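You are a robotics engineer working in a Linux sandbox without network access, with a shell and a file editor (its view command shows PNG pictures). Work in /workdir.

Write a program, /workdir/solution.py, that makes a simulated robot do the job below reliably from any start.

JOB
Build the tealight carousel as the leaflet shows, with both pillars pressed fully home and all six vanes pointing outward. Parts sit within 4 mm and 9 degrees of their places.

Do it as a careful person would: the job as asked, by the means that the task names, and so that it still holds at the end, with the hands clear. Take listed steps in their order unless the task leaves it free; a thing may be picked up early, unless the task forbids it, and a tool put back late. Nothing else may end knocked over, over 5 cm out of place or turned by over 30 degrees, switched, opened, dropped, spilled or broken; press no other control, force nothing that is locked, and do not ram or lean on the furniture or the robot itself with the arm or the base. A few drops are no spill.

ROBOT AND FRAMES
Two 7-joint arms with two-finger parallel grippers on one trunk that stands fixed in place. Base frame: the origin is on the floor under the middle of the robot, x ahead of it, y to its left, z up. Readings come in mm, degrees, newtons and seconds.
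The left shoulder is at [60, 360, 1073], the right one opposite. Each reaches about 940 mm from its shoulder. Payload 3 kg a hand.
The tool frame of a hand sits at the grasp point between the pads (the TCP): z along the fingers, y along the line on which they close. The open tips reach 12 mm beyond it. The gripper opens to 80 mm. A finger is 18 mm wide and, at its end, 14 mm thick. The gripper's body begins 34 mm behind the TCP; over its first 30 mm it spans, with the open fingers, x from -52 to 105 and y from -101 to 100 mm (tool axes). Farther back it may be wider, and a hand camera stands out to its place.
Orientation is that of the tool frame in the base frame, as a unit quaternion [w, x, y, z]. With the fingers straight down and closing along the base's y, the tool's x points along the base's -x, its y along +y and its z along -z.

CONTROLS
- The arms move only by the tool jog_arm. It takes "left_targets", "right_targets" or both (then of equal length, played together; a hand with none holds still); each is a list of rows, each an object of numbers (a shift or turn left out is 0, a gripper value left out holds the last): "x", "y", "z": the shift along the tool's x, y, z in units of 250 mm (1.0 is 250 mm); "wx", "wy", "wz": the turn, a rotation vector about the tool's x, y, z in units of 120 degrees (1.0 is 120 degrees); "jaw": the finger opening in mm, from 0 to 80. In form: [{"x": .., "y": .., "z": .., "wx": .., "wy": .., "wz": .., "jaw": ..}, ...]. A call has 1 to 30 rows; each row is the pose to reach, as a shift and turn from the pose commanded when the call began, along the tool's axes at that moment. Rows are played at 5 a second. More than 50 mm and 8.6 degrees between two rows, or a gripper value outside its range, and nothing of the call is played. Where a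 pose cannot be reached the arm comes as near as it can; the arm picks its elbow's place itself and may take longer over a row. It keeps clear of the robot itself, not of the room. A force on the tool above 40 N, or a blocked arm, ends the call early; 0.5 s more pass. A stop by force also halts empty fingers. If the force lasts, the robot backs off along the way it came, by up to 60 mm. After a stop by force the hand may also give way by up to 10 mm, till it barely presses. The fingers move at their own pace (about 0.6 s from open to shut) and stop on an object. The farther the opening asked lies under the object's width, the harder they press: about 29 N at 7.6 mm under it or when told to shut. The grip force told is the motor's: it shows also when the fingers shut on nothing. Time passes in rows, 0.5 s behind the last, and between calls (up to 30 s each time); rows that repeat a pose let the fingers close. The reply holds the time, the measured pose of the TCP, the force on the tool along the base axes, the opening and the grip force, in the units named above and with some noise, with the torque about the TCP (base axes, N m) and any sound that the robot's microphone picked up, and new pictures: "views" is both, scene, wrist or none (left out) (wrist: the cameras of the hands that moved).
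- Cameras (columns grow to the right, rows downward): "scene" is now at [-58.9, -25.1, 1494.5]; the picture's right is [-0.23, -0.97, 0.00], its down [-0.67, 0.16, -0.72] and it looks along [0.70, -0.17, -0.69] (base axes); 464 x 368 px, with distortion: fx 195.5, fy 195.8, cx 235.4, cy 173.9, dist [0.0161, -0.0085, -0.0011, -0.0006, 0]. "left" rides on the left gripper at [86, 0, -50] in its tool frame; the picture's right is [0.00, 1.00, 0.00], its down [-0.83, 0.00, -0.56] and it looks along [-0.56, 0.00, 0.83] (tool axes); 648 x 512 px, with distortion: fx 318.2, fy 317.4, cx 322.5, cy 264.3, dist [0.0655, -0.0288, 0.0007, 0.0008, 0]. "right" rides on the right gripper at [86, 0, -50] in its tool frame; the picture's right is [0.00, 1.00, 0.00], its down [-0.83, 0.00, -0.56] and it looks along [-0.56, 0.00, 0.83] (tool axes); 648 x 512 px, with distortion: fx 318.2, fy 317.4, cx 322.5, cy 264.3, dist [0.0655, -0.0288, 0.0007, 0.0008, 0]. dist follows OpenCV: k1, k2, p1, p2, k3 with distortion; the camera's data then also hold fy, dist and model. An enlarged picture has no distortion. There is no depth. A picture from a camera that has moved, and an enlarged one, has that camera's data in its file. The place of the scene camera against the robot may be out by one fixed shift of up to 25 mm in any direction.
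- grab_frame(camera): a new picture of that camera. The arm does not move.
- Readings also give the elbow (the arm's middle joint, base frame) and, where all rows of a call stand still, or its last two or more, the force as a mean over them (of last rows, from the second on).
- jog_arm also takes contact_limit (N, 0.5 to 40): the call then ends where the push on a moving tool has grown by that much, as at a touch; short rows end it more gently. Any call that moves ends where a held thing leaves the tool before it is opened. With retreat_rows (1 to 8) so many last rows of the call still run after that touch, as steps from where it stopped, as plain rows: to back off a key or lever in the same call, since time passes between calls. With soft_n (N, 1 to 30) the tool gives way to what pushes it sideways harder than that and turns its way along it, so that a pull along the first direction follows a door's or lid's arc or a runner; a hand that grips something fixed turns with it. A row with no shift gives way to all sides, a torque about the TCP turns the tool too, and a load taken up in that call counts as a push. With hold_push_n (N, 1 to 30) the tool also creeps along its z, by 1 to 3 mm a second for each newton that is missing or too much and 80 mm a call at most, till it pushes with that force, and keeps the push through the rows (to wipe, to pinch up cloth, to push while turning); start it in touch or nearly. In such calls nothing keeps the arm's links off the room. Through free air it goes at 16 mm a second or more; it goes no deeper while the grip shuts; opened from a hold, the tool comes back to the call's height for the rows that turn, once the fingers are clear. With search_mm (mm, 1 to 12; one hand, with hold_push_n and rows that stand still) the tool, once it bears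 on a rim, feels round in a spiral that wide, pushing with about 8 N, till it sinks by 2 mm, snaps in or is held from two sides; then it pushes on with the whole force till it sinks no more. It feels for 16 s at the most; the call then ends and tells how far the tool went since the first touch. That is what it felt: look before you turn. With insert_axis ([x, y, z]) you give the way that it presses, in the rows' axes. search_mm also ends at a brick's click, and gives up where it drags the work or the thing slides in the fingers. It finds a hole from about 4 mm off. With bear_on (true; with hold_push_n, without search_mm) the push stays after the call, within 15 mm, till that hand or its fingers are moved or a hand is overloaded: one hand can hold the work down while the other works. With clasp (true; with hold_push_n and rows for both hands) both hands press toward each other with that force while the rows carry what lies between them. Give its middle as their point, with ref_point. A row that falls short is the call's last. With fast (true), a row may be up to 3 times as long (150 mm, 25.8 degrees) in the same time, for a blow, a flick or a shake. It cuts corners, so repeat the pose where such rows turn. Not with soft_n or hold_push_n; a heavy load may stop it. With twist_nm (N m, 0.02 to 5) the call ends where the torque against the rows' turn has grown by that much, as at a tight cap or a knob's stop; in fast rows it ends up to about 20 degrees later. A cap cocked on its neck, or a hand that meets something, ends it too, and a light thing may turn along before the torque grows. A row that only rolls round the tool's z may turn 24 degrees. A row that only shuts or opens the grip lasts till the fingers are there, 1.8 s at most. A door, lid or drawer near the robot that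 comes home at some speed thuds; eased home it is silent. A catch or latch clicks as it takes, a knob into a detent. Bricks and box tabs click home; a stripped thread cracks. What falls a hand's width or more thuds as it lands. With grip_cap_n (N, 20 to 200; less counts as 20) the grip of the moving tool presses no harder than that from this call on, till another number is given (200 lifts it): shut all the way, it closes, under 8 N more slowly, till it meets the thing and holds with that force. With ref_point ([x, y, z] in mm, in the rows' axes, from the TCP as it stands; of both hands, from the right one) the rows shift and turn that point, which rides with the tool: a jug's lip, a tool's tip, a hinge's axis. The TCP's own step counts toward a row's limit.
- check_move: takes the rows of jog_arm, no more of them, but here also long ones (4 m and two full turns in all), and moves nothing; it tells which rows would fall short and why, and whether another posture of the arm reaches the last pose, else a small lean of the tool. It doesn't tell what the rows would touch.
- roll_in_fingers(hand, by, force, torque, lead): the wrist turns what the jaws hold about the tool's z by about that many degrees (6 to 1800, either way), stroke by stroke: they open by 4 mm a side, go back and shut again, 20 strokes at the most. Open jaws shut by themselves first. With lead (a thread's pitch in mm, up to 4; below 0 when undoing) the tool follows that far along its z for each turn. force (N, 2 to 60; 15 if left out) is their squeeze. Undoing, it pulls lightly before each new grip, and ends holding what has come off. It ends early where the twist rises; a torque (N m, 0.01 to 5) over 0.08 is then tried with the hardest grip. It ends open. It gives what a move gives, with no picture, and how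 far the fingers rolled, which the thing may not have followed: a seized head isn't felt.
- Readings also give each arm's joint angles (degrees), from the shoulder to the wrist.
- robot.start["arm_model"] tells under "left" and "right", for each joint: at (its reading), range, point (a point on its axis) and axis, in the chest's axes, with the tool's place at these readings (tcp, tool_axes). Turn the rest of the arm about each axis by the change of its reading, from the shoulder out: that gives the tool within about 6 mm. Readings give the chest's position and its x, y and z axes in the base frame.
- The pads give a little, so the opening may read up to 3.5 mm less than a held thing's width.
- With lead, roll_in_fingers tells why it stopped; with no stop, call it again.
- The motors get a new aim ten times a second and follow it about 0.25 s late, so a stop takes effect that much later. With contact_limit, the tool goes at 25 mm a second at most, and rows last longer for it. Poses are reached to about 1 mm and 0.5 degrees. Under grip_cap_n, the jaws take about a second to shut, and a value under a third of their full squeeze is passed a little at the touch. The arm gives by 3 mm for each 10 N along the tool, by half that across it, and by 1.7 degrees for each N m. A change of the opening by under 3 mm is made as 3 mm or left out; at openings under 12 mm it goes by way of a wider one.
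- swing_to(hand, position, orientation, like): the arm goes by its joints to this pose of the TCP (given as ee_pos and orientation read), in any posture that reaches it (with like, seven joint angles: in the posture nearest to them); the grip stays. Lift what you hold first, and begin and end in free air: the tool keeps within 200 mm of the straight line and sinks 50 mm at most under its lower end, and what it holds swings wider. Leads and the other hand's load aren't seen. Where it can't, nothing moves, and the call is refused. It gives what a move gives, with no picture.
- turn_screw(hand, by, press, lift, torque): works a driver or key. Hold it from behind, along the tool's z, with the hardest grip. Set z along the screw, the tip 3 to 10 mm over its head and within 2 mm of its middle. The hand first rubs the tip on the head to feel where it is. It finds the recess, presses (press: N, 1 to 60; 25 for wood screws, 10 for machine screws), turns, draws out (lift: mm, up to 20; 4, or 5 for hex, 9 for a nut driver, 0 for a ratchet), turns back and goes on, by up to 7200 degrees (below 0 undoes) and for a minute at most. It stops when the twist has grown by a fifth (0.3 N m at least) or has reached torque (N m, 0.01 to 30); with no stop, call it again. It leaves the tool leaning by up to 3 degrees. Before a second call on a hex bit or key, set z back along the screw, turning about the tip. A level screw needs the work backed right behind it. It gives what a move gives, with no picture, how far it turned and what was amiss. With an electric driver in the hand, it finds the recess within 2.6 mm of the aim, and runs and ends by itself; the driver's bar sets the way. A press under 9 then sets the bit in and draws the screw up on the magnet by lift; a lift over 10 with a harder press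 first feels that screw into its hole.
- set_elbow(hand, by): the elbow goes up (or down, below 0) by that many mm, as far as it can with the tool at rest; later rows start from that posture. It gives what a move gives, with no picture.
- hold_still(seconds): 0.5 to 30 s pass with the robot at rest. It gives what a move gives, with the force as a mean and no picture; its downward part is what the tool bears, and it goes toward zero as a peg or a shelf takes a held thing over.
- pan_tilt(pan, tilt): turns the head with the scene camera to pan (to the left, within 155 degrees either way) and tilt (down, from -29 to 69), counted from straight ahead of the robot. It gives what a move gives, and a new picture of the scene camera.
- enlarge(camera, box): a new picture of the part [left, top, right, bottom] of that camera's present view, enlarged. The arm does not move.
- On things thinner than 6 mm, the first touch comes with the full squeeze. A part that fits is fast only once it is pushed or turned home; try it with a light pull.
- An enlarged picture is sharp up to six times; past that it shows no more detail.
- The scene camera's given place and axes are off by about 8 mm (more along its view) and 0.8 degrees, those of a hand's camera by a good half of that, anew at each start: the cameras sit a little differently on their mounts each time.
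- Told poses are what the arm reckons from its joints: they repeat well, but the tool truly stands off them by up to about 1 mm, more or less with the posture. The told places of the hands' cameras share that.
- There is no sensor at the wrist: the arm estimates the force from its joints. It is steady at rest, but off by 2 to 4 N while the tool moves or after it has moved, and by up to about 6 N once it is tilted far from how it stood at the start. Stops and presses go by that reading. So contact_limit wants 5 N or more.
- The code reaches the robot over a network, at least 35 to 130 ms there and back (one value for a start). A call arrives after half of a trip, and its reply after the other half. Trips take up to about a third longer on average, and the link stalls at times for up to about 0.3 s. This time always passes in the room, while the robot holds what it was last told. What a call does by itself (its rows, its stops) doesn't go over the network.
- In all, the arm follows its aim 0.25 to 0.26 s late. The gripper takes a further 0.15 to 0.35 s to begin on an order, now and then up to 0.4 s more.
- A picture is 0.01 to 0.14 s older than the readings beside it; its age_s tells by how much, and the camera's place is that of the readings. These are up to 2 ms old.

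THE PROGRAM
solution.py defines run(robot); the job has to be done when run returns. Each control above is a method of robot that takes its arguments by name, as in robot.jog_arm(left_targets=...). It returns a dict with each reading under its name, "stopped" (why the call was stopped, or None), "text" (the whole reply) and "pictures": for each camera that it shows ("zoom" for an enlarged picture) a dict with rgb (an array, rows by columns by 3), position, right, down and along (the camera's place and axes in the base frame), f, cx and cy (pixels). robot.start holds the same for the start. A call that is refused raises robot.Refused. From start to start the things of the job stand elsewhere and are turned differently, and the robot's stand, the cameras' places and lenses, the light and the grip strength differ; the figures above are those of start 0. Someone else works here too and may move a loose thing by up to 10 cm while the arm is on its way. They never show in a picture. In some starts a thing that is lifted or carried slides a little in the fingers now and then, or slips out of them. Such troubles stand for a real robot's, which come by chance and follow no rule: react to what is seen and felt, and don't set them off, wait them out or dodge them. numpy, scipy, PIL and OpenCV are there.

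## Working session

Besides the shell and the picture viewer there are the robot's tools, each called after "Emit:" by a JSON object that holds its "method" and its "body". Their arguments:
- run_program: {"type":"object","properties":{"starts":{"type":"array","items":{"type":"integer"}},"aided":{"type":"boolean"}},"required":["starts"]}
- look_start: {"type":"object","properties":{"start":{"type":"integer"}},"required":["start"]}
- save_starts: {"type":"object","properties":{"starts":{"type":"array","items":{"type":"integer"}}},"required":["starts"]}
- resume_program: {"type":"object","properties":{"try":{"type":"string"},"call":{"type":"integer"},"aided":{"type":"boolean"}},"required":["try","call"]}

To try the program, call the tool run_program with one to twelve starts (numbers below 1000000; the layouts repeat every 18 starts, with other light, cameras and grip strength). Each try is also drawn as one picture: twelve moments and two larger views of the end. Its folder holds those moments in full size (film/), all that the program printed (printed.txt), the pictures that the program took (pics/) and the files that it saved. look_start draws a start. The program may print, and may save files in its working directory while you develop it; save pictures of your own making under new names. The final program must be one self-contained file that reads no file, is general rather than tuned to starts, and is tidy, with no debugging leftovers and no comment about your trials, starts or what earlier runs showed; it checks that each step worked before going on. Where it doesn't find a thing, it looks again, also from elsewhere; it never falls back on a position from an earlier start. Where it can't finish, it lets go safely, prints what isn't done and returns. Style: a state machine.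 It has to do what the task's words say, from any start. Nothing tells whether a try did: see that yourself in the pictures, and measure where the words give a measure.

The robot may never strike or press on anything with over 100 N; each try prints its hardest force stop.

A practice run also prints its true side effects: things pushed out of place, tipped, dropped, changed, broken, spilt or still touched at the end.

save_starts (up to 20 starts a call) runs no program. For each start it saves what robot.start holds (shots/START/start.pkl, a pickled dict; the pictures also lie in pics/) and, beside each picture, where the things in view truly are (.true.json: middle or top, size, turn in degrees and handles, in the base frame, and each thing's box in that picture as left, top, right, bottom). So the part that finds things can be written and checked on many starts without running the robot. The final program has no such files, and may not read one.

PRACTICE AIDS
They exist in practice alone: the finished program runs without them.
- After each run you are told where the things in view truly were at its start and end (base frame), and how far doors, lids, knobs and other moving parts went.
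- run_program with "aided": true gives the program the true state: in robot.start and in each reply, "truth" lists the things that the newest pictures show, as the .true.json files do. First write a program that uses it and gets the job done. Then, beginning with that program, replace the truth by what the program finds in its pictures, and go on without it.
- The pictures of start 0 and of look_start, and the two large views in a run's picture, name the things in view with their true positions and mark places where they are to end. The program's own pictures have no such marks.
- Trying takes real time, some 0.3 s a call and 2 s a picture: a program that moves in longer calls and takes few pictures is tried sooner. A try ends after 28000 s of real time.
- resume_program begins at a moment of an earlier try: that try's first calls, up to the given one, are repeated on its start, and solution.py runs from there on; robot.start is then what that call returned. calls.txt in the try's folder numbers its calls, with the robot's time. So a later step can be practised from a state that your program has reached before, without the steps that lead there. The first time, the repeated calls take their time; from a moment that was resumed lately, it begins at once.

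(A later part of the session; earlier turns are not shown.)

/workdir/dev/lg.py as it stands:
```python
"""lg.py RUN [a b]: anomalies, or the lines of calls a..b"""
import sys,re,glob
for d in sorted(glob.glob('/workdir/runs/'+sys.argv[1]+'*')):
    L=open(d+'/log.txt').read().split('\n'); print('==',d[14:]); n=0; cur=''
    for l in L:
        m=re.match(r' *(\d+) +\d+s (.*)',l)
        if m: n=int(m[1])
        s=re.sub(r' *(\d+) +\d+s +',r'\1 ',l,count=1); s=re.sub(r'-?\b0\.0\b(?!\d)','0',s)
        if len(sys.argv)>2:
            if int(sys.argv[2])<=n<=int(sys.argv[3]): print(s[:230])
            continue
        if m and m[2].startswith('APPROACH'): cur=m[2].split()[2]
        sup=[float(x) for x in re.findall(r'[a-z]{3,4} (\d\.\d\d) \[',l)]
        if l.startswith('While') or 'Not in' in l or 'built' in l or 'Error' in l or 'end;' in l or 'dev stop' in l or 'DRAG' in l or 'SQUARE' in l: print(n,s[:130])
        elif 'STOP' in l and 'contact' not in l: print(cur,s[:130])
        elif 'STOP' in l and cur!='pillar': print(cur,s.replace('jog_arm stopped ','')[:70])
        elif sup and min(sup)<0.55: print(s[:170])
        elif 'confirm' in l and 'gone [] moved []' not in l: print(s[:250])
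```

View /workdir/runs/038_start66/film.png

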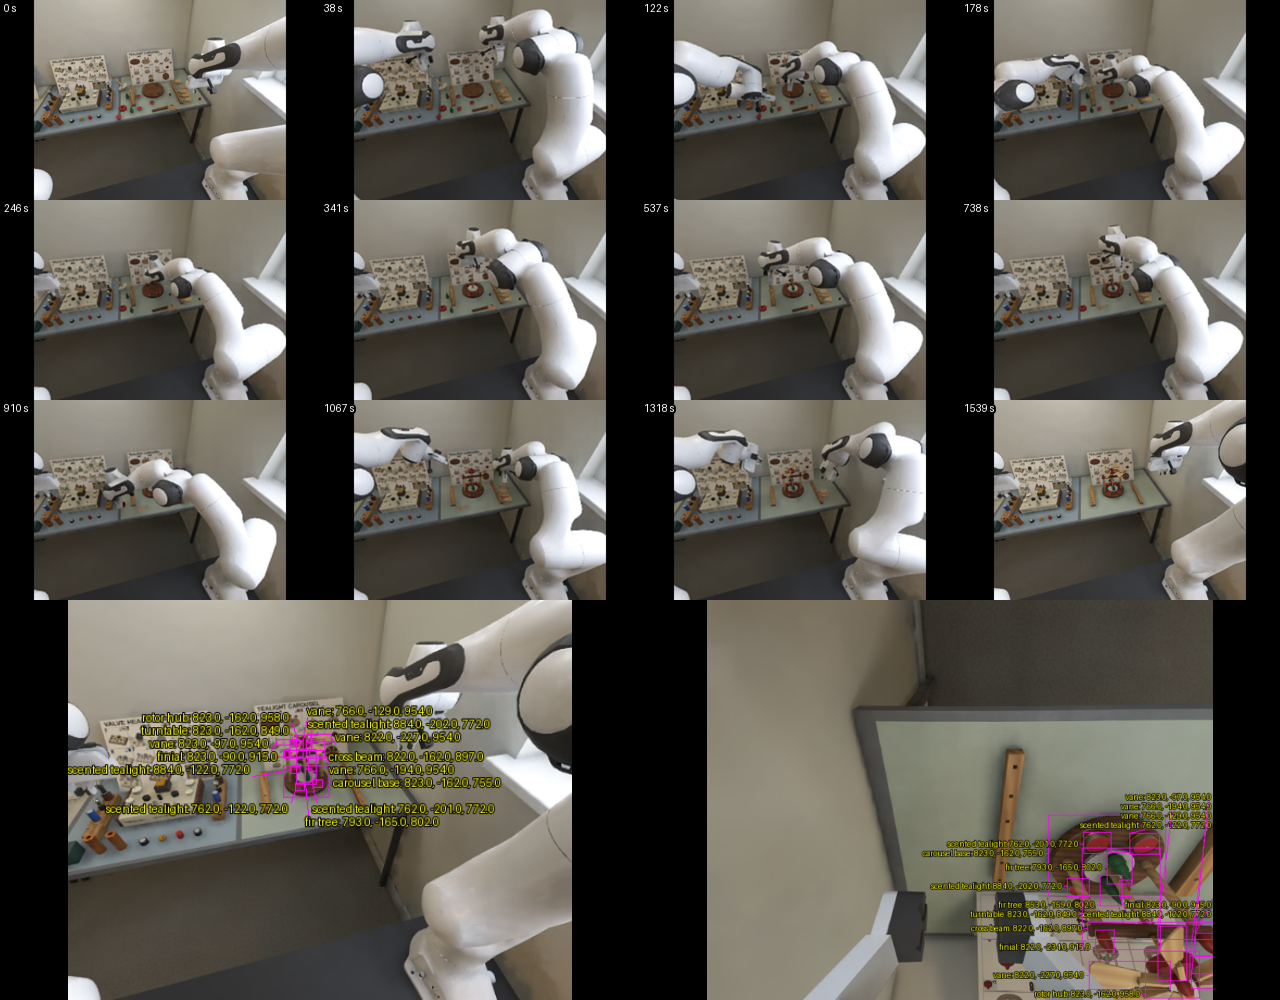

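```bash
cd /workdir; cat src/h_stock.py
```

```text
# ---------------------------------------------------------------------------------------------------------------------
# The leaflet: which part goes where, in its order
# ---------------------------------------------------------------------------------------------------------------------

HOVER, NEAR = 25.0, 4.0
RING_DEPTH, PIN_DEPTH, TRUNK_DEPTH, SPINDLE_DEPTH = 4.5, 20.7, 6.0, 15.7
PIN_HEIGHT = PILLAR.corners[:, 2].max() - PILLAR_HEIGHT
KIT = {BASE: 1, PILLAR: 2, TURNTABLE: 1, HUB: 1, TEALIGHT: 4, FINIAL: 2, VANE: 6, BEAM: 1, TREE: 2}


class Seat:
    """The place of a part on the part in the parent seat. The depth is how far the two slide into each other."""

    def __init__(self, shape, parent=None, place=HERE, depth=0.0):
        self.shape, self.parent, self.place, self.depth = shape, parent, place, depth
        self.guides, self.gates, self.children = [parent], [depth], []
        self.part, self.pressed = None, False
        if parent:
            parent.children.append(self)

    @property
    def done(self):
        return self.part is not None and (self.pressed or self.shape is not PILLAR)

    def fill(self, part):
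        if self.part:
            self.part.seat = None
        self.part, self.pressed = part, self.pressed and part is self.part
        if part:
            part.seat = self

    def pose(self, height=0.0):
        """The pose of its part at that height over home."""
        return self.parent.part.pose @ self.place @ shift(height * Z)

    def sights(self):
        """The points that have to be in view while the part goes in."""
        rim = circle(22, 6, corners=8) if self.shape is TEALIGHT else circle(8, 4, corners=4)
        heights = (2, HOVER, HOVER + 5, HOVER + 10) if self.shape is FINIAL else (2, HOVER)
        return carry(self.pose(self.depth), [*np.outer(heights, Z), *rim])

    def misfit(self, pose):
        """How far aside, how high and how askew a part at this pose is."""
        spins = GRASPS[self.shape].spins
        steps = step_between(self.pose() @ spins, pose)
        step = steps[length(steps[:, 3:]).argmin()]
        return length(step[:2]), step[2], length(step[3:5] if spins is ALL_ROUND else step[3:])

    def holds(self, part):
        """Whether the part sits in it. One that has been seen to do so from close by gets the benefit of the doubt."""
        aside, height, askew = np.divide(self.misfit(part.pose), 1.8 if part is self.part else 1)
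        return aside < 2.5 and askew < 7 and -4 < height < (self.depth if self.shape is PILLAR else 2.5)

    @property
    def drop(self):
        """How high over home its part may be let go."""
        return {PILLAR: self.depth / 2, TEALIGHT: self.depth - 1.5}.get(self.shape, min(self.gates[-1] / 3, 4.5))


class BeamSeat(Seat):
    """The beam first passes the spindle's tip, wherever that leans, and then the pins of the pillars."""

    def __init__(self, base, turntable, pillars):
        place = shift((BASE_TOP + PILLAR_HEIGHT) * Z)
        super().__init__(BEAM, base, place, SPINDLE_TOP - PIN_DEPTH - PILLAR_HEIGHT)
        self.guides, self.gates = [turntable, *pillars], [self.depth, PIN_HEIGHT]

    def pose(self, height=0.0):
        turntable, *pillars = (seat.part for seat in self.guides)
        pins = np.array([carry(pillar.pose, (PILLAR_HEIGHT + PIN_HEIGHT) * Z)[0] for pillar in pillars])
        along = unit((pins[1] - pins[0]) * (1, 1, 0))
        pose = frame(along, np.cross(Z, along), Z, pins.mean(0) + (height - PIN_HEIGHT) * Z)
        if height > self.depth - 15:
            pose[:2, 3] = carry(turntable.pose, SPINDLE_TOP * Z)[0, :2]
        return pose

    def sights(self):
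        pins = carry(self.pose(), [(x, 0, z) for x in (-PILLAR_X, 0, PILLAR_X) for z in (4, PIN_HEIGHT + 2)])
        return np.vstack([pins, super().sights()])


class HubSeat(Seat):
    """The hub rides on the spindle's tip, but how it is turned counts against the base."""

    def pose(self, height=0.0):
        pose = super().pose(height)
        return pose @ about(Z, heading(inverse(pose) @ self.parent.parent.part.pose))


def leaflet():
    base = Seat(BASE)
    tealights = [Seat(TEALIGHT, base, shift((*xy, BASE_TOP + RING_HEIGHT - RING_DEPTH)), RING_DEPTH) for xy in RINGS]
    turntable = Seat(TURNTABLE, base, shift((BASE_TOP - PIN_DEPTH) * Z) @ about(Z, 90.0), PIN_DEPTH)
    trees = [Seat(TREE, turntable, shift((x, 0, DISC_TOP - TRUNK_DEPTH)), TRUNK_DEPTH) for x in (-TREE_X, TREE_X)]
    pillars = [Seat(PILLAR, base, shift((x, 0, BASE_TOP)), -PILLAR.corners[:, 2].min()) for x in (-PILLAR_X, PILLAR_X)]
    beam = BeamSeat(base, turntable, pillars)
    finials = [Seat(FINIAL, pillar, shift((PILLAR_HEIGHT + BEAM_TOP) * Z), PIN_HEIGHT - BEAM_TOP) for pillar in pillars]
    hub = HubSeat(HUB, turntable, shift((SPINDLE_TOP - SPINDLE_DEPTH) * Z), SPINDLE_DEPTH)
    vanes = [Seat(VANE, hub, place, -VANE.corners[:, 2].min()) for place in VANE_SEATS]
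    return [base, *tealights, turntable, *trees, *pillars, beam, *finials, hub, *vanes]


# ---------------------------------------------------------------------------------------------------------------------
# Taking stock: where everything is
# ---------------------------------------------------------------------------------------------------------------------

USUAL_TOP = 740.0
IN_REACH = np.array([(530, -660), (980, 200.0)])
SURE, WELL_SEEN, SEEN = 0.8, 0.68, 0.53

# How far a thing may be from where it is thought to be.
RESTING, LET_GO = (3, 3, 0.8, 2, 2, 6), (1.5, 1.5, 1.5, 4, 4, 4)
IN_FINGERS, ASKEW_IN_FINGERS = (1.5, 0.4, 1.5, 0.7, 6, 0.7), (2, 1, 2, 5, 6, 3)
BUILT_IN = {BASE: (1.5, 1.5, 0.4, 0.1, 0.1, 1), TURNTABLE: (1, 1, 0.5, 1, 1, 5), PILLAR: (1, 1, 0.5, 0.4, 0.4, 0.01),
            HUB: (1.5, 1.5, 0.8, 2, 2, 5)}

# Hand, place of the tool, its turn and its lean: first counted from the robot, then from the racks.
FIRST_LOOKS = [("left", (640, 180, 1050), 0, 0), ("right", (630, -160, 1050), 0, 0),
               ("right", (630, -380, 1050), 0, 0), ("left", (640, 0, 1050), 0, 0)]
CLOSER_LOOKS = [("left", (5, 155, 310), 180, 15), ("left", (-35, 125, 310), -90, 0), ("right", (-15, -435, 300), 0, 0),
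                ("right", (-35, -355, 310), -88, 0), ("right", (-25, -205, 310), 88, 0)]


class Stock:
    """Keeps the cell's knowledge of the bench in step with the pictures."""

    def __init__(self, cell, seats):
        self.cell, self.seats, self.surveys = cell, seats, 0

    def survey(self):
        """Looks over the whole bench, from other places each time, and accounts for all parts."""
        cell = self.cell
        views = self.overlook(FIRST_LOOKS, np.zeros(3))
        calibrated = bool(cell.fixtures)
        if not calibrated:
            for hand in cell.hands:
                self.learn_camera(hand, [view for view in views if view.hand == hand.name])
            self.find_bench(views)
        views += self.overlook(CLOSER_LOOKS, origin(cell.fixtures[0].pose))
        self.surveys += 1
        if calibrated:
            self.reconcile(views)
        self.confirm(views)
        self.assign(views)
        for shape in KIT:
            while self.is_missing(shape) and any(self.find(shape, views) for _ in range(3)):
                if not calibrated and shape in (BASE, PILLAR, HUB):
                    self.calibrate(views)
        if not calibrated:
            self.calibrate(views)
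        self.assign(views)

    def overlook(self, looks, anchor):
        cell, views = self.cell, []
        for name, place, yaw, lean in looks:
            hand = getattr(cell, name)
            jitter = RANDOM.uniform(-1, 1, 6) * (30, 30, 0, 0, 0, 25) * min(self.surveys, 1)
            tool = nudged(shift(anchor + place) @ about(Y, -lean) @ about(Z, yaw) @ DOWNWARD, jitter)
            posture = cell.clear_posture(hand, tool)
            if posture is not None and cell.try_travel(hand, posture):
                view = cell.look(hand)
                view.blockers += [Body(holder.load.shape, holder.load.pose) for holder in cell.hands if holder.load]
                view.pads = Body(OPEN_PADS, hand.tool)
                views.append(view)
        return views

    @staticmethod
    def learn_camera(hand, views):
        """Finds the camera's colour cast from the mat, and roughly its true place from the hand's own pads."""
        spots = np.column_stack([RANDOM.uniform((570, -500), (900, 50), (3000, 2)), np.full(3000, USUAL_TOP)])
        pixels = [view.project(spots)[0] for view in views]
        colours = [sample(view.rgb, at[None])[0, view.shows(at)] for view, at in zip(views, pixels)]
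        tones = chroma(np.concatenate(colours))
        hand.cast = np.median(tones[tones.sum(1) < np.percentile(tones.sum(1), 20) + 0.12], axis=0)
        for view in views:
            view.cast = hand.cast
        offsets = np.array(list(itertools.product((-6, 0, 6), repeat=3)))
        hand.mount_error = hand.mount_error @ camera_error([view.pads for view in views], views, [], offsets)

    def register(self, hand, *parts):
        """Finds the hand's sag by a look at the parts, or else at what has been built."""
        parts = parts or [seat.part for seat in self.seats if seat.part and seat.shape not in (TREE, VANE)]
        view = self.cell.look(hand, np.vstack([around(part.centre, part.shape.radius + 8) for part in parts]))
        offsets = np.array(list(itertools.product((-6, 0, 6), (-6, 0, 6), (0,))))
        error = camera_error(parts, [view], self.cell.scene(), offsets)
        hand.reckon(hand.told, hand.camera @ error @ inverse(hand.camera) @ hand.sag)

    def find_bench(self, views):
        found = search(RACKS, views, [], IN_REACH, shift(USUAL_TOP * Z))
        if found.score < SURE - 0.2:
            self.surveys += 1
            raise Mishap("the racks are not in sight")
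        self.cell.fixtures = [Body(shape, found.pose) for shape in (RACKS, BENCH, SURROUNDINGS)]
        self.calibrate(views)

    def calibrate(self, views):
        """Fits the cameras' places on the hands together with all that has been found."""
        cell, racks = self.cell, self.cell.fixtures[0]
        evidence = [Evidence(view, RACKS, cell.parts) for view in views]
        finds = [on_edges(RACKS, racks.pose @ shift(x * X), views, evidence, cell.parts, (3, 3, 2, 0.1, 0.1, 1))
                 for x in (-8, 0, 8)]
        racks.pose = max(finds, key=lambda find: find.score).pose
        loose = {body: (5, 5, 4, 0.1, 0.1, 3) if body.shape in (RACKS, BASE) else (4, 4, 3, 2, 2, 5)
                 for body in [racks] + cell.parts} | {view.pads: FIXED for view in views}
        errors = fit(loose, views, cell.scene(), (6.0, 3.0, 2.0, 1.2), mounts=True)[1]
        for hand in cell.hands:
            hand.mount_error = hand.mount_error @ errors[hand.name]
        for view in views:
            view.pose = view.pose @ errors[view.hand]
        undersides = [carry(body.pose, body.shape.corners)[:, 2].min() for body in [racks] + cell.parts]
        cell.top = np.percentile(undersides, 35)
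        for body in cell.fixtures:
            body.pose = shift((*origin(racks.pose)[:2], cell.top))

    def reconcile(self, views):
        """Shifts the views till they agree on where the things are, for the arms sag differently in each posture."""
        bodies = [Body(body.shape, body.pose) for body in self.cell.at_rest()]
        loose = {body: (3, 3, 2, 1, 1, 3) for body in bodies if body.shape.pieces}
        fit(loose, views, bodies, (4.0, 2.0, 1.0), {view.hand: 1.5 for view in views})
        for view in views:
            view.pose = view.fitted

    def find(self, shape, views):
        """Adds the likeliest further part of this shape, if the views leave little doubt of it."""
        cell = self.cell
        area = origin(cell.fixtures[0].pose)[:2] + np.array([(-260, -620), (185, 200)])
        found = search(shape, views, cell.at_rest(), area, cell.fixtures[0].pose)
        if found.score > SURE:
            cell.parts.append(Body(shape, found.pose))
        return found.score > SURE

    def confirm(self, views):
        """Fits the parts where they were last seen, and forgets those that are no longer there."""
        cell = self.cell
        built = [seat.part for seat in self.seats if seat.part]
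        for part in built + [part for part in cell.parts if part not in built and part.grip is None]:
            if part.shape is BASE and not self.is_there(part, views):
                part.move_to(search(BASE, views, cell.at_rest(*built), IN_REACH, cell.fixtures[0].pose).pose)
            if part.seat and part.shape in (BASE, TURNTABLE, HUB):
                self.align(part, views)
            if not self.is_there(part, views):
                cell.parts.remove(part)

    def is_there(self, part, views):
        """Whether the views show the part's outline. If so, it is fitted to that."""
        before = part.pose
        seen = fit({part: BUILT_IN.get(part.shape, RESTING) if part.seat else RESTING}, views, self.cell.at_rest(),
                   (4.0, 2.0, 1.0))[0][part] > SEEN
        if not seen:
            part.move_to(before)
        return seen

    def align(self, part, views):
        """Finds how a round part is turned: by what is built on it, or else by its holes."""
        riders = [rider for rider in part.riders if rider.shape in (TEALIGHT, TREE, VANE)]
        if riders:
            evidence = [Evidence(view, riders[0].shape, self.cell.at_rest(*riders)) for view in views]
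            yaws = np.arange(-180, 180.0)
            poses = part.pose @ about(Z, yaws)
            scores = np.mean([rating(rider.shape, poses @ inverse(part.pose) @ rider.pose, evidence, 4.0)
                              for rider in riders], 0)
            part.move_to(poses[(scores - 0.03 * (yaws != 0) - np.abs(yaws) / 1800).argmax()])
        else:
            part.move_to(spun(part.shape, part.pose, views))

    def assign(self, views):
        """Tells from the parts' poses which seats are filled, and looks in the open ones for parts that are missing."""
        cell = self.cell
        for seat in self.seats:
            parts = [part for part in cell.at_rest() if part.shape is seat.shape]
            if seat.parent:
                ready = all(guide.part for guide in seat.guides)
                parts = [part for part in parts if ready and seat.holds(part)]
                if ready and not parts and self.is_missing(seat.shape):
                    part = Body(seat.shape, seat.pose())
                    parts = [part] if self.is_there(part, views) and seat.holds(part) else []
                    cell.parts += parts
            seat.fill(parts[0] if parts else None)

    def is_missing(self, shape):
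        return sum(part.shape is shape for part in self.cell.parts) < KIT[shape]

    def measure(self, loose, hands, points, reach=3.0):
        """Fits the loose parts to close-ups of the points, as the first of the hands reckons. Returns their support."""
        cell = self.cell
        views = [cell.look(hand, points) for hand in hands]
        drift = {hand.name: 1.2 for hand in hands[1:]} | {hands[0].name: 0.05}
        if len(hands) > 1:
            over_pins = hands[0].load and hands[0].load.shape is BEAM
            (self.mend_sag_from_aside if over_pins else self.mend_sag)(hands, loose, views, drift)
        for part in loose:
            catch_up(part, loose[part], views, cell.scene(), drift)
        support = fit(loose, views, cell.scene(), np.geomspace(reach, 0.6, 3), drift)[0]
        for hand in cell.hands:
            if hand.load in loose:
                hand.take(hand.load)
        return support

    def mend_sag(self, hands, loose, views, drift):
        """Shifts the first hand, step by step, for as long as that makes the cameras agree better."""
        cell, hand, sag = self.cell, hands[0], hands[0].sag
        poses, axes = {part: part.pose for part in cell.parts}, hand.camera[:3, :3]

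        def try_out(steps):
            for part, pose in poses.items():
                part.pose = pose
            self.set_sag(hands, shift(2.5 * axes @ steps) @ sag, views)

        @functools.cache
        def agreement(steps):
            try_out(steps)
            lost = min(fit(loose, views, cell.scene(), drift=drift)[0].values()) < SEEN and any(steps)
            return np.mean([view.support for view in views]) - 0.015 * length(np.array(steps)) - 0.1 * lost

        best = (0, 0, 0)
        for _ in range(3 * int(agreement(best) < 0.86)):
            best = max(map(tuple, best + np.vstack([np.zeros(3), np.eye(3), -np.eye(3)])), key=agreement)
        try_out(best)

    def mend_sag_from_aside(self, hands, loose, views, drift):
        """Shifts the first hand as the second one's camera tells, for the beam hides the pillars from its own."""
        hand, beam, scene = hands[0], hands[0].load, self.cell.scene()
        catch_up(beam, loose[beam], views, scene, drift)
        fit({beam: loose[beam]}, views[:1], scene, drift=drift)
        hand.take(beam)
        error = beam_error(beam, [part for part in loose if part.shape is PILLAR], views[1], scene, drift)
        self.set_sag(hands, shift(error) @ hand.sag, views)

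    def set_sag(self, hands, sag, views):
        """Gives the first hand this sag, and keeps the hands' views in step."""
        hands[0].reckon(hands[0].told, sag)
        for view, hand in zip(views, hands):
            view.pose, view.blockers = hand.camera, self.cell.blockers(hand)

    def keep_in_place(self, bearer, pose, loose):
        """Puts what the bearer seems to have moved down to the sag of the hands, so the reckoning doesn't creep."""
        back = pose @ inverse(bearer.pose) if bearer.shape is BASE else shift(origin(pose) - origin(bearer.pose))
        for part in loose:
            part.move_to(back @ part.pose, loose)
        for hand in self.cell.hands:
            hand.reckon(hand.told, back @ hand.sag)
```

```bash
cd /workdir; python3 dev/lg.py 038_start80 205 296 | cut -c1-220; python3 dev/lg.py 038_start84 262 300 | cut -c1-220; python3 dev/lg.py 038_start90 590 625 | cut -c1-220
```

```text
== 038_start80
210 m027 tree 0.93 [-0.7 0.4 0.1 -0.3 -0.3 0.6] drift 
210 eased -1.0
211 slide right off [0.4 -0.1 -1.0 0 -0.1 0.3] F [0.1 -1.0 0.9] [-0.1 -1.8 -0.7]
213 slide right off [0 -0.1 -1.4 0 0.1 0.1] F [-0.6 -2.3 1.9] [0.7 -1.7 -1.9]
215 m028 tree 0.86 [0.2 -0.6 0.6 -4.6 0.5 -0.1] drift 
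215 INSERT right cost 0.6 opening 19.8
221 sag right tool [0.3 -0.1 0.7 -0.1 -0.1 0] there [0.4 -0.3 0.7]
222 LEG left 8 apart 7 [9.4 -9.9 -18.4 131.2 -3.3 58.4 -6.9] [14.0 25.5 -4.4 91.3 16.9 57.8 -44.8] off [3.5 -0.1 -4.3 0.2 1.8 0.2 -1.0] [-1.0 2.0 1.2 0.2 -0.2 0.2]
225 sag left tool [-0.1 1.8 -2.3 -0.7 0.2 0.1] there [-0.5 -0.3 0.2]
227 m029 turn 0.95 [-0.1 0.1 0.4 -0.1 0 0.2] | tree 0.78 [-0.6 0 0.4 0 0.6 0] misfit [1.8 30.8 0.8] drift [-0.3 0.1 -0.2]
231 m030 turn 0.93 [0.1 0 0.1 0.1 -0.1 0.5] | tree 0.78 [0.2 0 -0.1 0 -0.1 0] misfit [0.5 10.4 0.2] drift [-0.2 0 -0.2]
232 slide right off [0.1 -0.1 0.8 -0.1 0.2 -0.2] F [-0.5 -0.9 0.9] [-1.3 -0.6 3.6]
237 m031 turn 0.94 [0 -0.1 0.1 0 -1.2 -0.2] | tree 0.87 [-0.4 0.3 0 0.4 -1.3 0] misfit [0.2 0.6 0.2] drift [-0.1 -0.1 -0.3]
237 SPIN 
244 sag right tool [0.5 2.1 1.8 -0.5 0.2 0.2] there [-0.2 0.2 1.7]
245 m032 turn 0.91 [0.6 0 0.2 0.1 0 0.2] drift 
252 m033 turn 0.87 [-1.2 -0.1 0.2 -0.3 0 0.4] drift 
252 APPROACH right tree cost 1.5 at [586.1 95.3 780.0] tilt 30 w 21.0 skew [0 0 0] part tilt 0
257 LEG right 11 apart 63 [-6.7 43.6 24.5 61.9 -17.0 76.0 -147.4] [26.2 46.0 8.9 73.8 21.8 74.1 -122.0] off [-17.0 5.2 25.6 0.4 -20.1 -2.6 9.9] [1.0 0.2 -0.8 0 0 0]
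261 m034 tree 0.91 [0.4 -0.6 0.8 -0.5 -0.3 -0.3] drift 
266 m035 tree 0.75 [0.2 0.1 -0.1 0 -0.5 0] drift 
266 INSERT right cost 1.0 opening 19.8
268 LEG right 13 apart 28 [24.4 31.0 7.5 77.7 22.6 84.9 -119.9] [19.7 31.5 -0.2 93.0 4.5 46.8 -45.5] off [11.1 0.4 -13.2 0.4 9.7 0.1 -5.7] [-0.8 -0.9 0.1 0.3 -0.3 -0.1]
270 LEG right 12 apart 39 [19.2 31.6 0.3 92.7 4.0 47.2 -45.1] [15.8 31.8 -7.8 107.0 -12.2 11.6 23.2] off [12.1 1.7 -11.4 0.1 20.8 -0.3 -15.0] [0.3 0.6 -0.6 0 0 -0.1]
274 sag right tool [-0.3 -0.4 0.1 0 -0.1 0.1] there [-0.2 -0.4 0.1]
279 sag left tool [-1.6 -0.1 1.2 0 0.1 0.3] there [-0.7 0.1 1.1]
281 m036 turn 0.92 [0.4 0.3 -0.1 0.8 2.0 -0.4] | tree 0.73 [-0.1 0 0.3 -0.1 -2.5 0.1] misfit [0.1 29.8 4.6] drift [-0.2 0.1 -0.7]
285 mend right [0.1 2.5 0]
285 m037 turn 0.84 [-0.1 1.9 0.1 -0.4 0 -0.6] | tree 0.83 [0.2 0 -0.2 0 -0.6 0] misfit [0.6 10.2 0.8] drift [0 0.7 -1.2]
289 m038 turn 0.77 [0 0.5 -0.1 0.4 0.3 0.7] | tree 0.81 [0 0 0 0 -0.2 0] misfit [0.2 10.2 0.7] drift [0.2 0.7 -1.1]
290 slide right off [0.1 0.3 1.0 -0.2 0.2 -0.1] F [-0.8 -2.2 0.6] [-1.3 -0.8 2.2]
295 m039 turn 0.77 [-0.2 0 0.1 0 0.1 -0.5] | tree 0.96 [-0.3 0.2 0.3 -0.1 -1.3 -0.2] misfit [59.8 0.8 0.1] drift [0 0.5 -1.2]
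While in state 'release': the tree doesn't sit right.
295 RECOVER 
295 SURVEY 
296 LEG left 8 apart 26 [24.2 47.2 9.6 78.6 24.8 30.0 -77.7] [19.6 29.6 5.6 92.4 12.2 46.0 -23.4] off [10.7 0.1 -12.7 -0.3 8.5 1.2 -4.7] [-0.9 -1.2 -0.7 0 0.1 0.1]
== 038_start84
262 LEG left 9 apart 5 [0.9 -9.8 -10.1 131.4 -2.0 58.3 -7.9] [6.4 23.1 -2.2 104.0 21.6 51.2 38.6] off [3.0 0 -3.6 -0.2 1.6 0.6 -1.2] [-0.1 2.0 1.7 0.1 0 -0.1]
265 m032 tree 0.92 [0 0.4 0.2 -0.1 0 0] drift 
270 m033 tree 0.85 [0.2 0 -0.1 0.1 -0.2 0] drift 
270 PUT_DOWN left cost 6.8 opening 19.6
278 m034 tree 0.79 [0 0 0.1 0 0 0] drift 
278 INSERT left cost 1.4 opening 19.6
280 LEG left 6 apart 2 [35.6 44.4 6.9 87.7 -50.1 50.1 -71.3] [44.1 66.9 -7.3 59.3 -75.6 32.4 -72.6] off [-0.5 -0.2 1.0 0.1 -1.6 0.3 0.6] [-0.4 -1.2 2.4 0 -0.3 -0.3]
282 sag left tool [-0.4 0.5 -0.5 -0.1 0 -0.1] there [-0.4 0.3 -0.5]
284 CUT right 7 of 8
289 sag right tool [-0.5 -1.5 -0.3 0.4 -0.2 -0.1] there [0 -0.7 0.2]
291 m035 turn 0.94 [0.6 0.1 0.2 0.2 0.6 -0.3] | tree 0.75 [-1.1 0 0.6 0 0 0] misfit [7.1 30.6 23.0] drift [-0.1 0.3 -0.1]
While in state 'insert': the tree or its place has moved.
291 RECOVER 
292 m036 tree 0.78 [0.3 0 0.5 0 -1.4 0] misfit [6.9 30.0 21.6] drift 
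292 SURVEY 
== 038_start90
590 m084 vane 0.91 [0.1 0.1 -0.2 0 0.1 0] drift 
591 slide left off [0.8 -0.4 2.4 0 0.2 0.1] F [0.3 -1.8 1.1] [-0.8 -1.2 5.4]
593 slide left off [-1.1 0.4 -2.4 0 0 0] F [0 -2.4 1.3] [0.5 -2.3 0.1]
593 APPROACH right vane cost 11.4 at [697.6 -555.0 755.2] tilt 33 w 12.8 skew [-11.1 0 4.4] part tilt 83
596 CUT right 10 of 11
597 POSTURE right off [0.8 0.9 -3.8 -2.5 -18.2 -0.2 17.6]
598 LEG right 11 apart 34 [-7.0 16.1 -8.0 126.8 -16.9 20.9 -74.0] [3.4 40.4 -23.5 123.5 -22.5 -14.9 -139.9] off [2.8 1.5 -6.4 -2.7 -19.6 -0.8 20.1] [-0.8 0.1 0.3 0 -0.1 0]
599 POSTURE right off [0.7 0.4 -1.9 -0.8 -6.5 -0.1 6.5]
601 m085 vane 0.96 [-0.2 -0.1 0.1 0.7 -0.5 0.1] drift 
601 eased -1.5
602 STOP jog_arm stopped in row 12 (right hand): the force on the tool passed its limit at 40 N (the readings are from after th
602 slide right off [-0.5 0.5 0 -0.3 0.4 0.1] F [-0.3 0.3 1.6] [1.4 -0.6 2.9]
606 m086 vane 0.95 [-0.6 0 0 1.2 2.3 1.1] drift 
606 HAND_OVER right cost 9.1 opening 12.2
611 LEG right 12 apart 21 [7.3 36.6 -15.7 111.8 8.9 17.0 -79.6] [5.3 28.5 -0.7 107.4 33.3 46.2 -14.6] off [9.2 0.7 -10.4 -1.1 6.0 2.9 -3.0] [2.0 -0.5 1.6 0.2 0.2 -0.3]
616 sag left tool [0.9 -4.1 4.6 -0.7 0.8 0.1] there [0 -4.9 4.8]
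618 mend left [-3.0 -0.9 -1.6]
618 m087 vane 0.70 [0.7 0.7 -0.6 0 0.3 -0.1] drift [-1.4 -1.0 -0.3]
619 slide left off [-0.9 -1.1 -0.1 -0.3 0.1 -0.3] F [-0.8 -1.2 -0.1] [-0.1 0 1.4]
624 m088 vane 0.79 [0.1 0 0 0.1 0 0] drift 
625 HAND_OVER left cost 5.0 opening 1.6
```

```bash
cd /workdir; cat src/d_search.py
```

```text
# ---------------------------------------------------------------------------------------------------------------------
# Vision: finding things by their colour
# ---------------------------------------------------------------------------------------------------------------------

ON_TOP, ANY_WAY, FIXED = np.array([1, 1, 0, 0, 0, 1.0]), np.ones(6), np.full(6, 0.01)
SPINNERS = TURNTABLE, HUB


def silhouettes(view, bodies, margin, colours=None):
    """The mask of the bodies' pieces in the view (of these colours only, if given), widened by the margin in mm."""
    mask = np.zeros(view.rgb.shape[:2], np.uint8)
    for body in bodies:
        for piece in body.shape.lumps + list(body.shape.marks):
            if colours is None or piece.colour in colours:
                pixels, depth = view.project(carry(body.pose, piece.corners))
                if depth.min() > 10 and (pixels.max(0) > 0).all() and (pixels.min(0) < view.size).all():
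                    hull = cv2.convexHull(pixels.round().astype(np.int32))
                    cv2.fillConvexPoly(mask, hull, 1)
                    cv2.polylines(mask, [hull], True, 1, int(2 * margin * view.focal / depth.mean()) + 1)
    return mask > 0


class Evidence:
    """Where a view shows a shape's colours that the known bodies don't account for."""

    def __init__(self, view, shape, known, margin=2.0):
        self.view, self.maps = view, {}
        hidden = silhouettes(view, view.blockers, 2.0)
        covered = silhouettes(view, [body for body in known if body.shape.pieces], margin) | (view.shares["grey"] < 0.5)
        for colour in shape.dots:
            alike = ("wood", "walnut", "brass") if KINDRED.get(colour) == "warm" else (colour,)
            explained = silhouettes(view, known, margin, alike) & (view.shares[KINDRED.get(colour, colour)] > 0.3)
            own = (view.shares[colour] > 0.45) & ~explained & ~hidden
            floor = np.where(covered, -0.3, -0.3 if colour == "white" else -1.0)
            floor[explained | hidden] = 0
            away = cv2.distanceTransform((~own).astype(np.uint8), cv2.DIST_L2, 3) / view.focal
            self.maps[colour] = np.dstack([np.minimum(away, 1), floor]).astype(np.float32)

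    def rate(self, points, colour, blur):
        """1 for points on the colour, -1 for points more than blur off it, and 0 where the view can't tell."""
        pixels, depth = self.view.project(points)
        away, floor = np.moveaxis(sample(self.maps[colour], pixels), -1, 0)
        shown = self.view.shows(pixels) & (depth > 20)
        value = np.maximum(1 - 2 * away * depth / blur, floor) * shown
        return value, shown * np.where(value == 0, 0.4, 1)


def rating(shape, poses, evidence, blur=2.0):
    """How well the shape at each pose agrees with the colours in the views, from -1 to 1."""
    total, seen, count = 0, 0, 0
    for colour, dots in shape.dots.items():
        points = carry(poses, dots).astype(np.float32)
        count += len(dots)
        for source in evidence:
            value, shown = source.rate(points, colour, blur)
            total, seen = total + value.sum(1), seen + shown.sum(1)
    return total / np.maximum(seen, 0.6 * count * min(3, len(evidence)))


def improved(shape, poses, freedom, evidence, edge, start=8.0, keep=40):
    """The best of the poses, with their ratings, after a random descent. edge is a point on the table's front."""
    scale = freedom * ([0.6] * 3 + [36 / shape.radius] * 3)
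    for i, size in enumerate(np.geomspace(start, 0.4, 14)):
        corners = carry(poses, shape.corners[::3]) - edge
        sunk = np.minimum(corners[..., 0], -corners[..., 2]).max(1)
        scores = rating(shape, poses, evidence, 1.5 * size + 1) - 0.05 * np.maximum(sunk - 1, 0)
        best = scores.reshape(6, -1).argmax(0) * keep + np.arange(keep) if i else np.arange(len(poses))
        best = best[np.argsort(-scores[best])][:keep if size > start / 3 else 12]
        leaders, scores, keep = poses[best], scores[best], len(best)
        steps = RANDOM.normal(size=(6 * keep, 6)) * scale * size
        steps[:keep] = 0
        poses = nudged(np.tile(leaders @ shift(shape.centre), (6, 1, 1)), steps) @ shift(-shape.centre)
    return leaders, scores


def onto_colour(shape, colour, poses, evidence, area):
    """The poses shifted sideways so that the shape covers spots of its colour within the area."""
    dots = shape.dots[colour]
    anchors = carry(poses, dots)[np.arange(len(poses)), RANDOM.integers(len(dots), size=len(poses))]
    low, high = area
    pitch = max(2.0, np.sqrt(np.prod(high - low) / 16000))
    grid = np.stack(np.meshgrid(np.arange(low[0], high[0], pitch), np.arange(low[1], high[1], pitch)), -1)
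    levels, which = np.unique(np.round(anchors[:, 2] / 8) * 8, return_inverse=True)
    offsets = np.zeros_like(anchors)
    for k, level in enumerate(levels):
        spots = np.dstack([grid, np.full(grid.shape[:2], level)])
        value, shown = np.sum([source.rate(spots, colour, 8.0) for source in evidence], 0)
        odds = np.maximum(value / np.maximum(shown, 0.6 * min(3, len(evidence))), 0).ravel() ** 4 + 1e-12
        rows = which == k
        picked = grid.reshape(-1, 2)[RANDOM.choice(len(odds), rows.sum(), p=odds / odds.sum())]
        offsets[rows, :2] = picked - anchors[rows, :2]
    return shift(offsets) @ poses


def spun(shape, pose, views):
    """The pose turned about the shape's own axis so that its holes lie on the darkest spots."""
    poses = pose @ about(Z, np.arange(-180 / shape.symmetry, 180 / shape.symmetry, 1.5))
    contrast = np.zeros(len(poses))
    for view in views:
        light = np.log(cv2.GaussianBlur(view.rgb.mean(2), (0, 0), 1.0) + 10)
        for mark in shape.marks:
            rim = mark.corners - mark.centre
            inner, outer = (view.project(carry(poses, mark.centre + rim * k))[0] for k in (0.6, 1.6))
            step = np.median(sample(light, outer), 1) - sample(light, inner).mean(1)
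            contrast += np.clip(step, -0.3, 0.6) * view.shows(outer).all(1)
    return poses[contrast.argmax()]


class Find(namedtuple("Find", "pose colour edges doubt")):
    """A pose, how well the colours and the edges agree with it, and how unlikely it was beforehand."""

    @property
    def score(self):
        return self.colour + self.edges - self.doubt


def on_edges(shape, pose, views, evidence, known, slack, doubt=0.0, drift=None):
    body = Body(shape, pose)
    if shape in (BASE, TURNTABLE, HUB):
        fit({body: slack}, views, known, (4.0, 2.0), drift)
        body.pose = spun(shape, body.pose, views)
    support = fit({body: slack}, views, known, (4.0, 2.0, 1.0), drift)[0][body]
    twins = [other for other in known if other.shape is shape and shape is not RACKS]
    doubt += any(length(twin.centre - body.centre) < 8 for twin in twins)
    return Find(body.pose, rating(shape, body.pose[None], evidence)[0], support, doubt)


def catch_up(body, slack, views, scene, drift):
    """Moves the body to where it fits clearly better, in case it has slipped or spun farther than one fit reaches."""
    start, pivot, finds = body.pose, body.pivot, []
    steps = RANDOM.uniform(-1, 1, (48, 6)) * np.linspace(1.5, 8, 48)[:, None] * slack * (np.array(slack) >= 1)
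    if body.grip is not None:
        steps = np.vstack([np.outer(np.arange(6, 31, 6), (-pivot[2, 0], 0, -pivot[2, 2], 0, 0, 0)), steps])
    if body.seat and body.shape in SPINNERS:
        most = 180 if body.markers else 180 / body.shape.symmetry
        steps = np.outer(sorted(np.arange(6 - most, most, 12), key=abs), (0, 0, 0, 0, 0, 1))
    for count, step in enumerate(np.vstack([np.zeros(6), steps])):
        body.move_to(pivot @ nudged(HERE, step) @ inverse(pivot) @ start)
        support = fit({body: np.multiply(slack, 2)}, views, scene, (4.0, 1.5, 0.8), drift)[0][body]
        if body.markers:
            markers = {Body(marker.shape, marker.pose): (1, 1, 1, 2, 2, 2) for marker in body.markers}
            others = [other for other in scene if other not in body.markers] + list(markers)
            support = (support + np.mean(list(fit(markers, views, others, (4.0, 1.5), drift)[0].values()))) / 2
        finds.append((support - 0.05 * (count > 0), body.pose if count else start))
        if max(find[0] for find in finds) > (0.55 if body.shape is BASE else 0.78):
            break
    body.move_to(max(finds, key=lambda find: find[0])[1])


def beam_error(beam, anchors, view, scene, drift):
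    """How far the view shows the beam from its pose, lengthwise and in height, counted against the anchors."""
    others, finds = [body for body in scene if body is not beam], []
    for x, z in itertools.product((0, -4, 4), (0, -2.5, 2.5)):
        seen = Body(BEAM, beam.pose @ shift((x, 0, z)))
        seen.grip = HERE
        loose = dict.fromkeys(anchors, FIXED) | {seen: (4, 0.01, 3, 0.01, 0.3, 0.01)}
        support = fit(loose, [view], others, (4.0, 2.0, 1.2, 0.6), drift)[0][seen]
        error = origin(seen.pose) - origin(beam.pose)
        finds.append((support - length(error) / 200, error))
    return max(finds, key=lambda find: find[0])[1]


def camera_error(bodies, views, scene, offsets):
    """The correction of the views' camera, near one of the offsets, that lays the bodies' outlines on the edges."""
    told, tries = [view.pose for view in views], []
    for offset in offsets:
        for view, pose in zip(views, told):
            view.pose = pose @ shift(offset)
        support, errors = fit(dict.fromkeys(bodies, FIXED), views, scene, (4.0, 2.0, 1.0), mounts=True)
        tries.append((np.mean(list(support.values())) - length(offset) / 500, shift(offset) @ errors[views[0].hand]))
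    error = max(tries, key=lambda tried: tried[0])[1]
    for view, pose in zip(views, told):
        view.pose = pose @ error
    return error


def search(shape, views, known, area, racks, count=900):
    """The likeliest pose of one more thing of this shape: in the racks, or on their table within the area."""
    evidence, top = [Evidence(view, shape, known) for view in views], racks[2, 3]
    rests = [(rest, ON_TOP, 0.0) for rest in shape.usual]
    if shape.fallen:
        poses = np.array(shape.usual + shape.fallen)[RANDOM.integers(len(shape.usual + shape.fallen), size=count)]
        askew = shape.grounded(turn(RANDOM.normal(size=(count, 3)) * 20) @ poses)
        rests += [(rest, ON_TOP, 0.12) for rest in shape.fallen]
        rests += [(shift(np.outer(RANDOM.choice([-10, 0, 0, 10, BASE_TOP], count), Z)) @ askew, ANY_WAY, 0.18)]
    spins = about(Z, RANDOM.uniform(-1, 1, count) * (5 if shape is RACKS else 180))
    poses = np.concatenate([shift(top * Z) @ spins @ rest for rest, _, _ in rests])
    colours = list(shape.dots)[:2 if shape is TURNTABLE else 1]
    for i, colour in enumerate(colours):
        poses[i::len(colours)] = onto_colour(shape, colour, poses[i::len(colours)], evidence, area)
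    groups = np.split(poses, len(rests))
    if shape.racked:
        groups, rests = groups + [racks @ np.array(shape.racked)], rests + [(None, ON_TOP, 0.0)]
    leaders = []
    for poses, (_, freedom, doubt) in zip(groups, rests):
        poses, scores = improved(shape, poses, freedom, evidence, carry(racks, FRONT * X)[0])
        tilt = 0.1 if shape is BASE else 1.5
        slack = (3, 3, 1, tilt, tilt, 8) if freedom is ON_TOP else (3, 3, 3, 8, 8, 8)
        others = np.flatnonzero(length(origin(poses) - origin(poses[0])) > 10)
        leaders += [(scores[i] - doubt, poses[i], slack, doubt) for i in [0, *others[:1]]]
    leaders.sort(key=lambda leader: -leader[0])
    finds = [on_edges(shape, pose, views, evidence, known, slack, doubt)
             for score, pose, slack, doubt in leaders[:6] if score > leaders[0][0] - 0.3]
    for find in sorted(finds, key=lambda find: -find.score)[:3] if shape is VANE else ():
        finds += [on_edges(shape, pose, views, evidence, known, (4, 4, 4, 12, 12, 12), max(find.doubt, 0.1))
                  for pose in (find.pose, find.pose @ VANE_FLIP)]
    return max(finds, key=lambda find: find.score)
```

```bash
cd /workdir; sed -n 140,320p src/f_cell.py; grep -n "602 " runs/038_start90/calls.txt | cut -c1-400; grep "STOP" runs/038_start90/log.txt | cut -c1-400
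```

```text
        """The loose parts that would come up with this one."""
        lifted = part.shape.solids.at(shift(np.outer((0, 5, 10, 16, 24), Z)) @ part.pose)
        gaps = {body: clearances(lifted, body.solids).min(1) for body in self.at_rest(part, *self.fixtures)}
        return [body for body, gap in gaps.items() if not body.seat and gap[1:].min() < min(gap[0], -1.5)]

    def obstacles(self, hand):
        """The solids of the things at rest and of the other arm."""
        other = self.other(hand)
        return joined([body.solids for body in self.at_rest()] + [other.solids(other.posture)])

    def gap(self, hand):
        """How far the hand and its load are from its obstacles."""
        movers = joined([body.solids for body in hand.bodies()[:1] + [hand.load] if body]).at(HERE[None])
        return clearances(movers, self.obstacles(hand)).min()

    def call(self, control, **arguments):
        try:
            reply = getattr(self.robot, control)(**arguments)
        except self.robot.Refused as refusal:
            raise NoWay(f"{control} was refused: {refusal}") from None
        self.settled = control == "hold_still"
        for hand in self.hands:
            hand.read(reply)
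        for hand in self.hands:
            slipped_out = f"({hand.name} hand): the held thing left" in (reply["stopped"] or "")
            if hand.load and (slipped_out or hand.opening < 0.6 < hand.grip_width - 0.4):
                self.parts.remove(hand.load)
                hand.drop()
                raise Mishap(f"the {hand.name} hand has lost its load")
        return reply

    def settle(self):
        if not self.settled:
            self.call("hold_still", seconds=0.5)

    def set_jaws(self, hand, opening):
        for _ in range(2):
            self.call("jog_arm", **{f"{hand.name}_targets": [{"jaw": float(opening)}] * 4})
            if hand.opening > opening - 1.5 and (opening == 0 or hand.opening < opening + 3.5):
                break

    def slide(self, hand, goal, stride=20.0, **guards):
        """Moves the tool straight to the goal, by the stride in each row. Returns why it stopped short, if it did."""
        step = step_between(hand.tool, goal)
        count = min(int(max(length(step[:3]) / stride, length(step[3:]) / 7)) + 1, 29)
        return self.jog(hand, nudged(hand.tool, np.outer([*range(1, count + 1), count], step / count)), **guards)

    def jog(self, hand, tools, **guards):
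        rows = step_between(HERE, inverse(hand.tool) @ tools) / np.repeat([250, 120], 3)
        rows = [dict(zip(("x", "y", "z", "wx", "wy", "wz"), row)) for row in rows.tolist()]
        return self.call("jog_arm", **{f"{hand.name}_targets": rows}, **guards)["stopped"]

    def press_down(self, hand, force, pull, rows):
        """Bears down with the force for so many rows, while the tool is shifted sideways by the pull."""
        tools = shift(np.outer(np.linspace(0, 1, rows), pull)) @ hand.tool
        return self.jog(hand, tools, hold_push_n=force, insert_axis=(-Z @ hand.tool[:3, :3]).tolist())

    def slide_freely(self, hand, goal, stride=20.0, **guards):
        stopped = self.slide(hand, goal, stride, **guards)
        if length(step_between(hand.tool, goal)) > (2.5 if stopped else 6):
            raise Mishap(f"the {hand.name} hand was held up: {stopped}")

    def clear_posture(self, hand, tool):
        """A posture with the tool at this pose, or above it where that is too near to things; None if there is none."""
        postures, usable = hand.arm.solve(shift(np.outer((0, 50, 100, 160, 220), Z)) @ tool)
        for body in self.at_rest():
            usable &= clearances(hand.solids(postures), body.solids, 25.0).min(1) >= 25
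        return postures[usable.argmax()] if usable.any() else None

    def park(self, hand):
        posture = self.clear_posture(hand, shift((610 if hand.load else 540, hand.side * 440, 1060)) @ DOWNWARD)
        if posture is not None:
            self.follow(hand, self.way(hand, posture))

    def travel(self, hand, posture, *further):
        """Brings the arm into the posture. The other one, if empty, makes room for that and the further postures."""
        other = self.other(hand)
        gap = clearances(hand.solids(np.array([posture, *further])), other.solids(other.posture), 30.0).min()
        if gap < 25 and not other.load:
            self.park(other)
        elif gap < 0:
            raise NoWay(f"the {other.name} hand is in the way")
        try:
            way = self.way(hand, posture)
        except NoWay:
            if other.load:
                raise
            self.park(other)
            way = self.way(hand, posture)
        self.follow(hand, way)

    def try_travel(self, hand, posture):
        try:
            self.travel(hand, posture)
        except NoWay:
            return False
        return True

    def follow(self, hand, way):
        """Jogs the tool along the legs of the way.

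        The elbow strays meanwhile, so a leg is cut short where that would bring it near to things. A swing may take any
        detour, so it serves only to bring the elbow back.
        """
        arm, others = hand.arm, self.obstacles(hand)
        while way:
            hand.reckon(hand.told, HERE)
            leg, tools = way[0], np.concatenate([hand.tool[None], arm.forward(way[0])])
            gaps = clearances(arm.solids(leg), others, 80.0)
            strayed = clearances(arm.solids(arm.trace(tools[1:], hand.posture)), others, TRAVEL_GAP)
            count = max(int(np.append((strayed < np.minimum(gaps - 6, TRAVEL_GAP)).any(1), True).argmax()), 1)
            stopped = self.jog(hand, tools[1:count + 1])
            if stopped:
                self.slide(hand, tools[max(length(step_between(tools, hand.tool)).argmin() - 2, 0)])
            elif arm.apart(hand.posture, leg[count - 1]) > (8 if gaps[count - 1:].min() < 70 else 25):
                stopped = self.swing(hand, leg[count - 1])
            if stopped or length(step_between(tools[count], hand.tool)) > 8:
                raise (Mishap if stopped else NoWay)(f"the {hand.name} arm was held up: {stopped or 'out of reach'}")
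            way = [leg[count:]] * (count < len(leg)) + way[1:]

    def swing(self, hand, posture):
        tool = hand.arm.forward(posture)
        orientation = np.roll(Rotation.from_matrix(tool[:3, :3]).as_quat(), 1).tolist()
        with contextlib.suppress(NoWay):
            return self.call("swing_to", hand=hand.name, position=origin(tool).tolist(), orientation=orientation,
                             like=posture.tolist())["stopped"]

    def way(self, hand, goal):
        """The legs of a short way to the goal that keeps the travel gap, or what gap its ends have."""
        arm, others = hand.arm, self.obstacles(hand)
        ends = np.array([arm.solve(hand.told[None], hand.posture[None])[0][0], goal])
        needed = clearances(hand.solids(ends), others, TRAVEL_GAP).min(0) - 1.5
        front = min(self.fixtures[0].pose[0, 3] + FRONT + 30 if hand.load else 0,
                    origin(arm.forward(ends))[:, 0].min() - 5)

        def clear(postures):
            over_bench = origin(arm.forward(postures))[:, 0] > front
            return over_bench & (clearances(hand.solids(postures), others, TRAVEL_GAP) >= needed).all(1)

        def passable(a, b):
            return clear(np.linspace(a, b, int(effort(a, b) / 2.5) + 3)).all()

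        if passable(*ends):
            return legs(arm, *ends)
        for count in (6, 10, 16, 24):
            stops = way_stations(arm, ends, count)
            stops = np.concatenate([ends, stops[clear(stops)]])
            i, j = np.triu_indices(len(stops), 1)
            for share in (0.5, 0.2, 0.8):
                hopeful = clear(stops[i] + share * (stops[j] - stops[i]))
                i, j = i[hopeful], j[hopeful]
            costs = np.zeros((len(stops), len(stops)))
            costs[i, j] = costs[j, i] = effort(stops[i], stops[j]) + 12
            for _ in range(60):
                onward = csgraph.dijkstra(costs, indices=1, return_predecessors=True)[1]
                path = [0]
                while onward[path[-1]] >= 0:
                    path.append(onward[path[-1]])
                blocked = [(i, j) for i, j in itertools.pairwise(path) if not passable(stops[i], stops[j])]
                if not blocked:
                    break
                for i, j in blocked:
                    costs[i, j] = costs[j, i] = 0
            if len(path) > 1 and not blocked:
                return [leg for i, j in itertools.pairwise(path) for leg in legs(arm, stops[i], stops[j])]
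        raise NoWay(f"no free way for the {hand.name} arm")

    def look(self, hand, points=None):
        """A picture from the hand's camera, enlarged to these points if any are given."""
        self.settle()
        box_ = [0, 0, *hand.frame_size.tolist()] if points is None else hand.window(points)
        picture = self.robot.enlarge(camera=hand.name, box=box_)["pictures"]["zoom"]
        # The picture's axes tell the tool's orientation more finely than the readings do.
        hand.reckon(frame(*hand.mount[:3, :3] @ camera_turn(picture)[:3, :3].T, origin(hand.told)), hand.sag)
        return View(picture, hand.camera, hand.name, hand.cast, self.blockers(hand))

    def blockers(self, hand):
        """What of the robot may stand in the sight of the hand's camera."""
        return hand.bodies(False)[:1] + self.other(hand).bodies()
602:602 1029.6 s jog_arm
 49  102s    STOP jog_arm stopped in row 12 (left hand): contact
602 1030s    STOP jog_arm stopped in row 12 (right hand): the force on the tool passed its limit at 40 N (the readings are from after th
```

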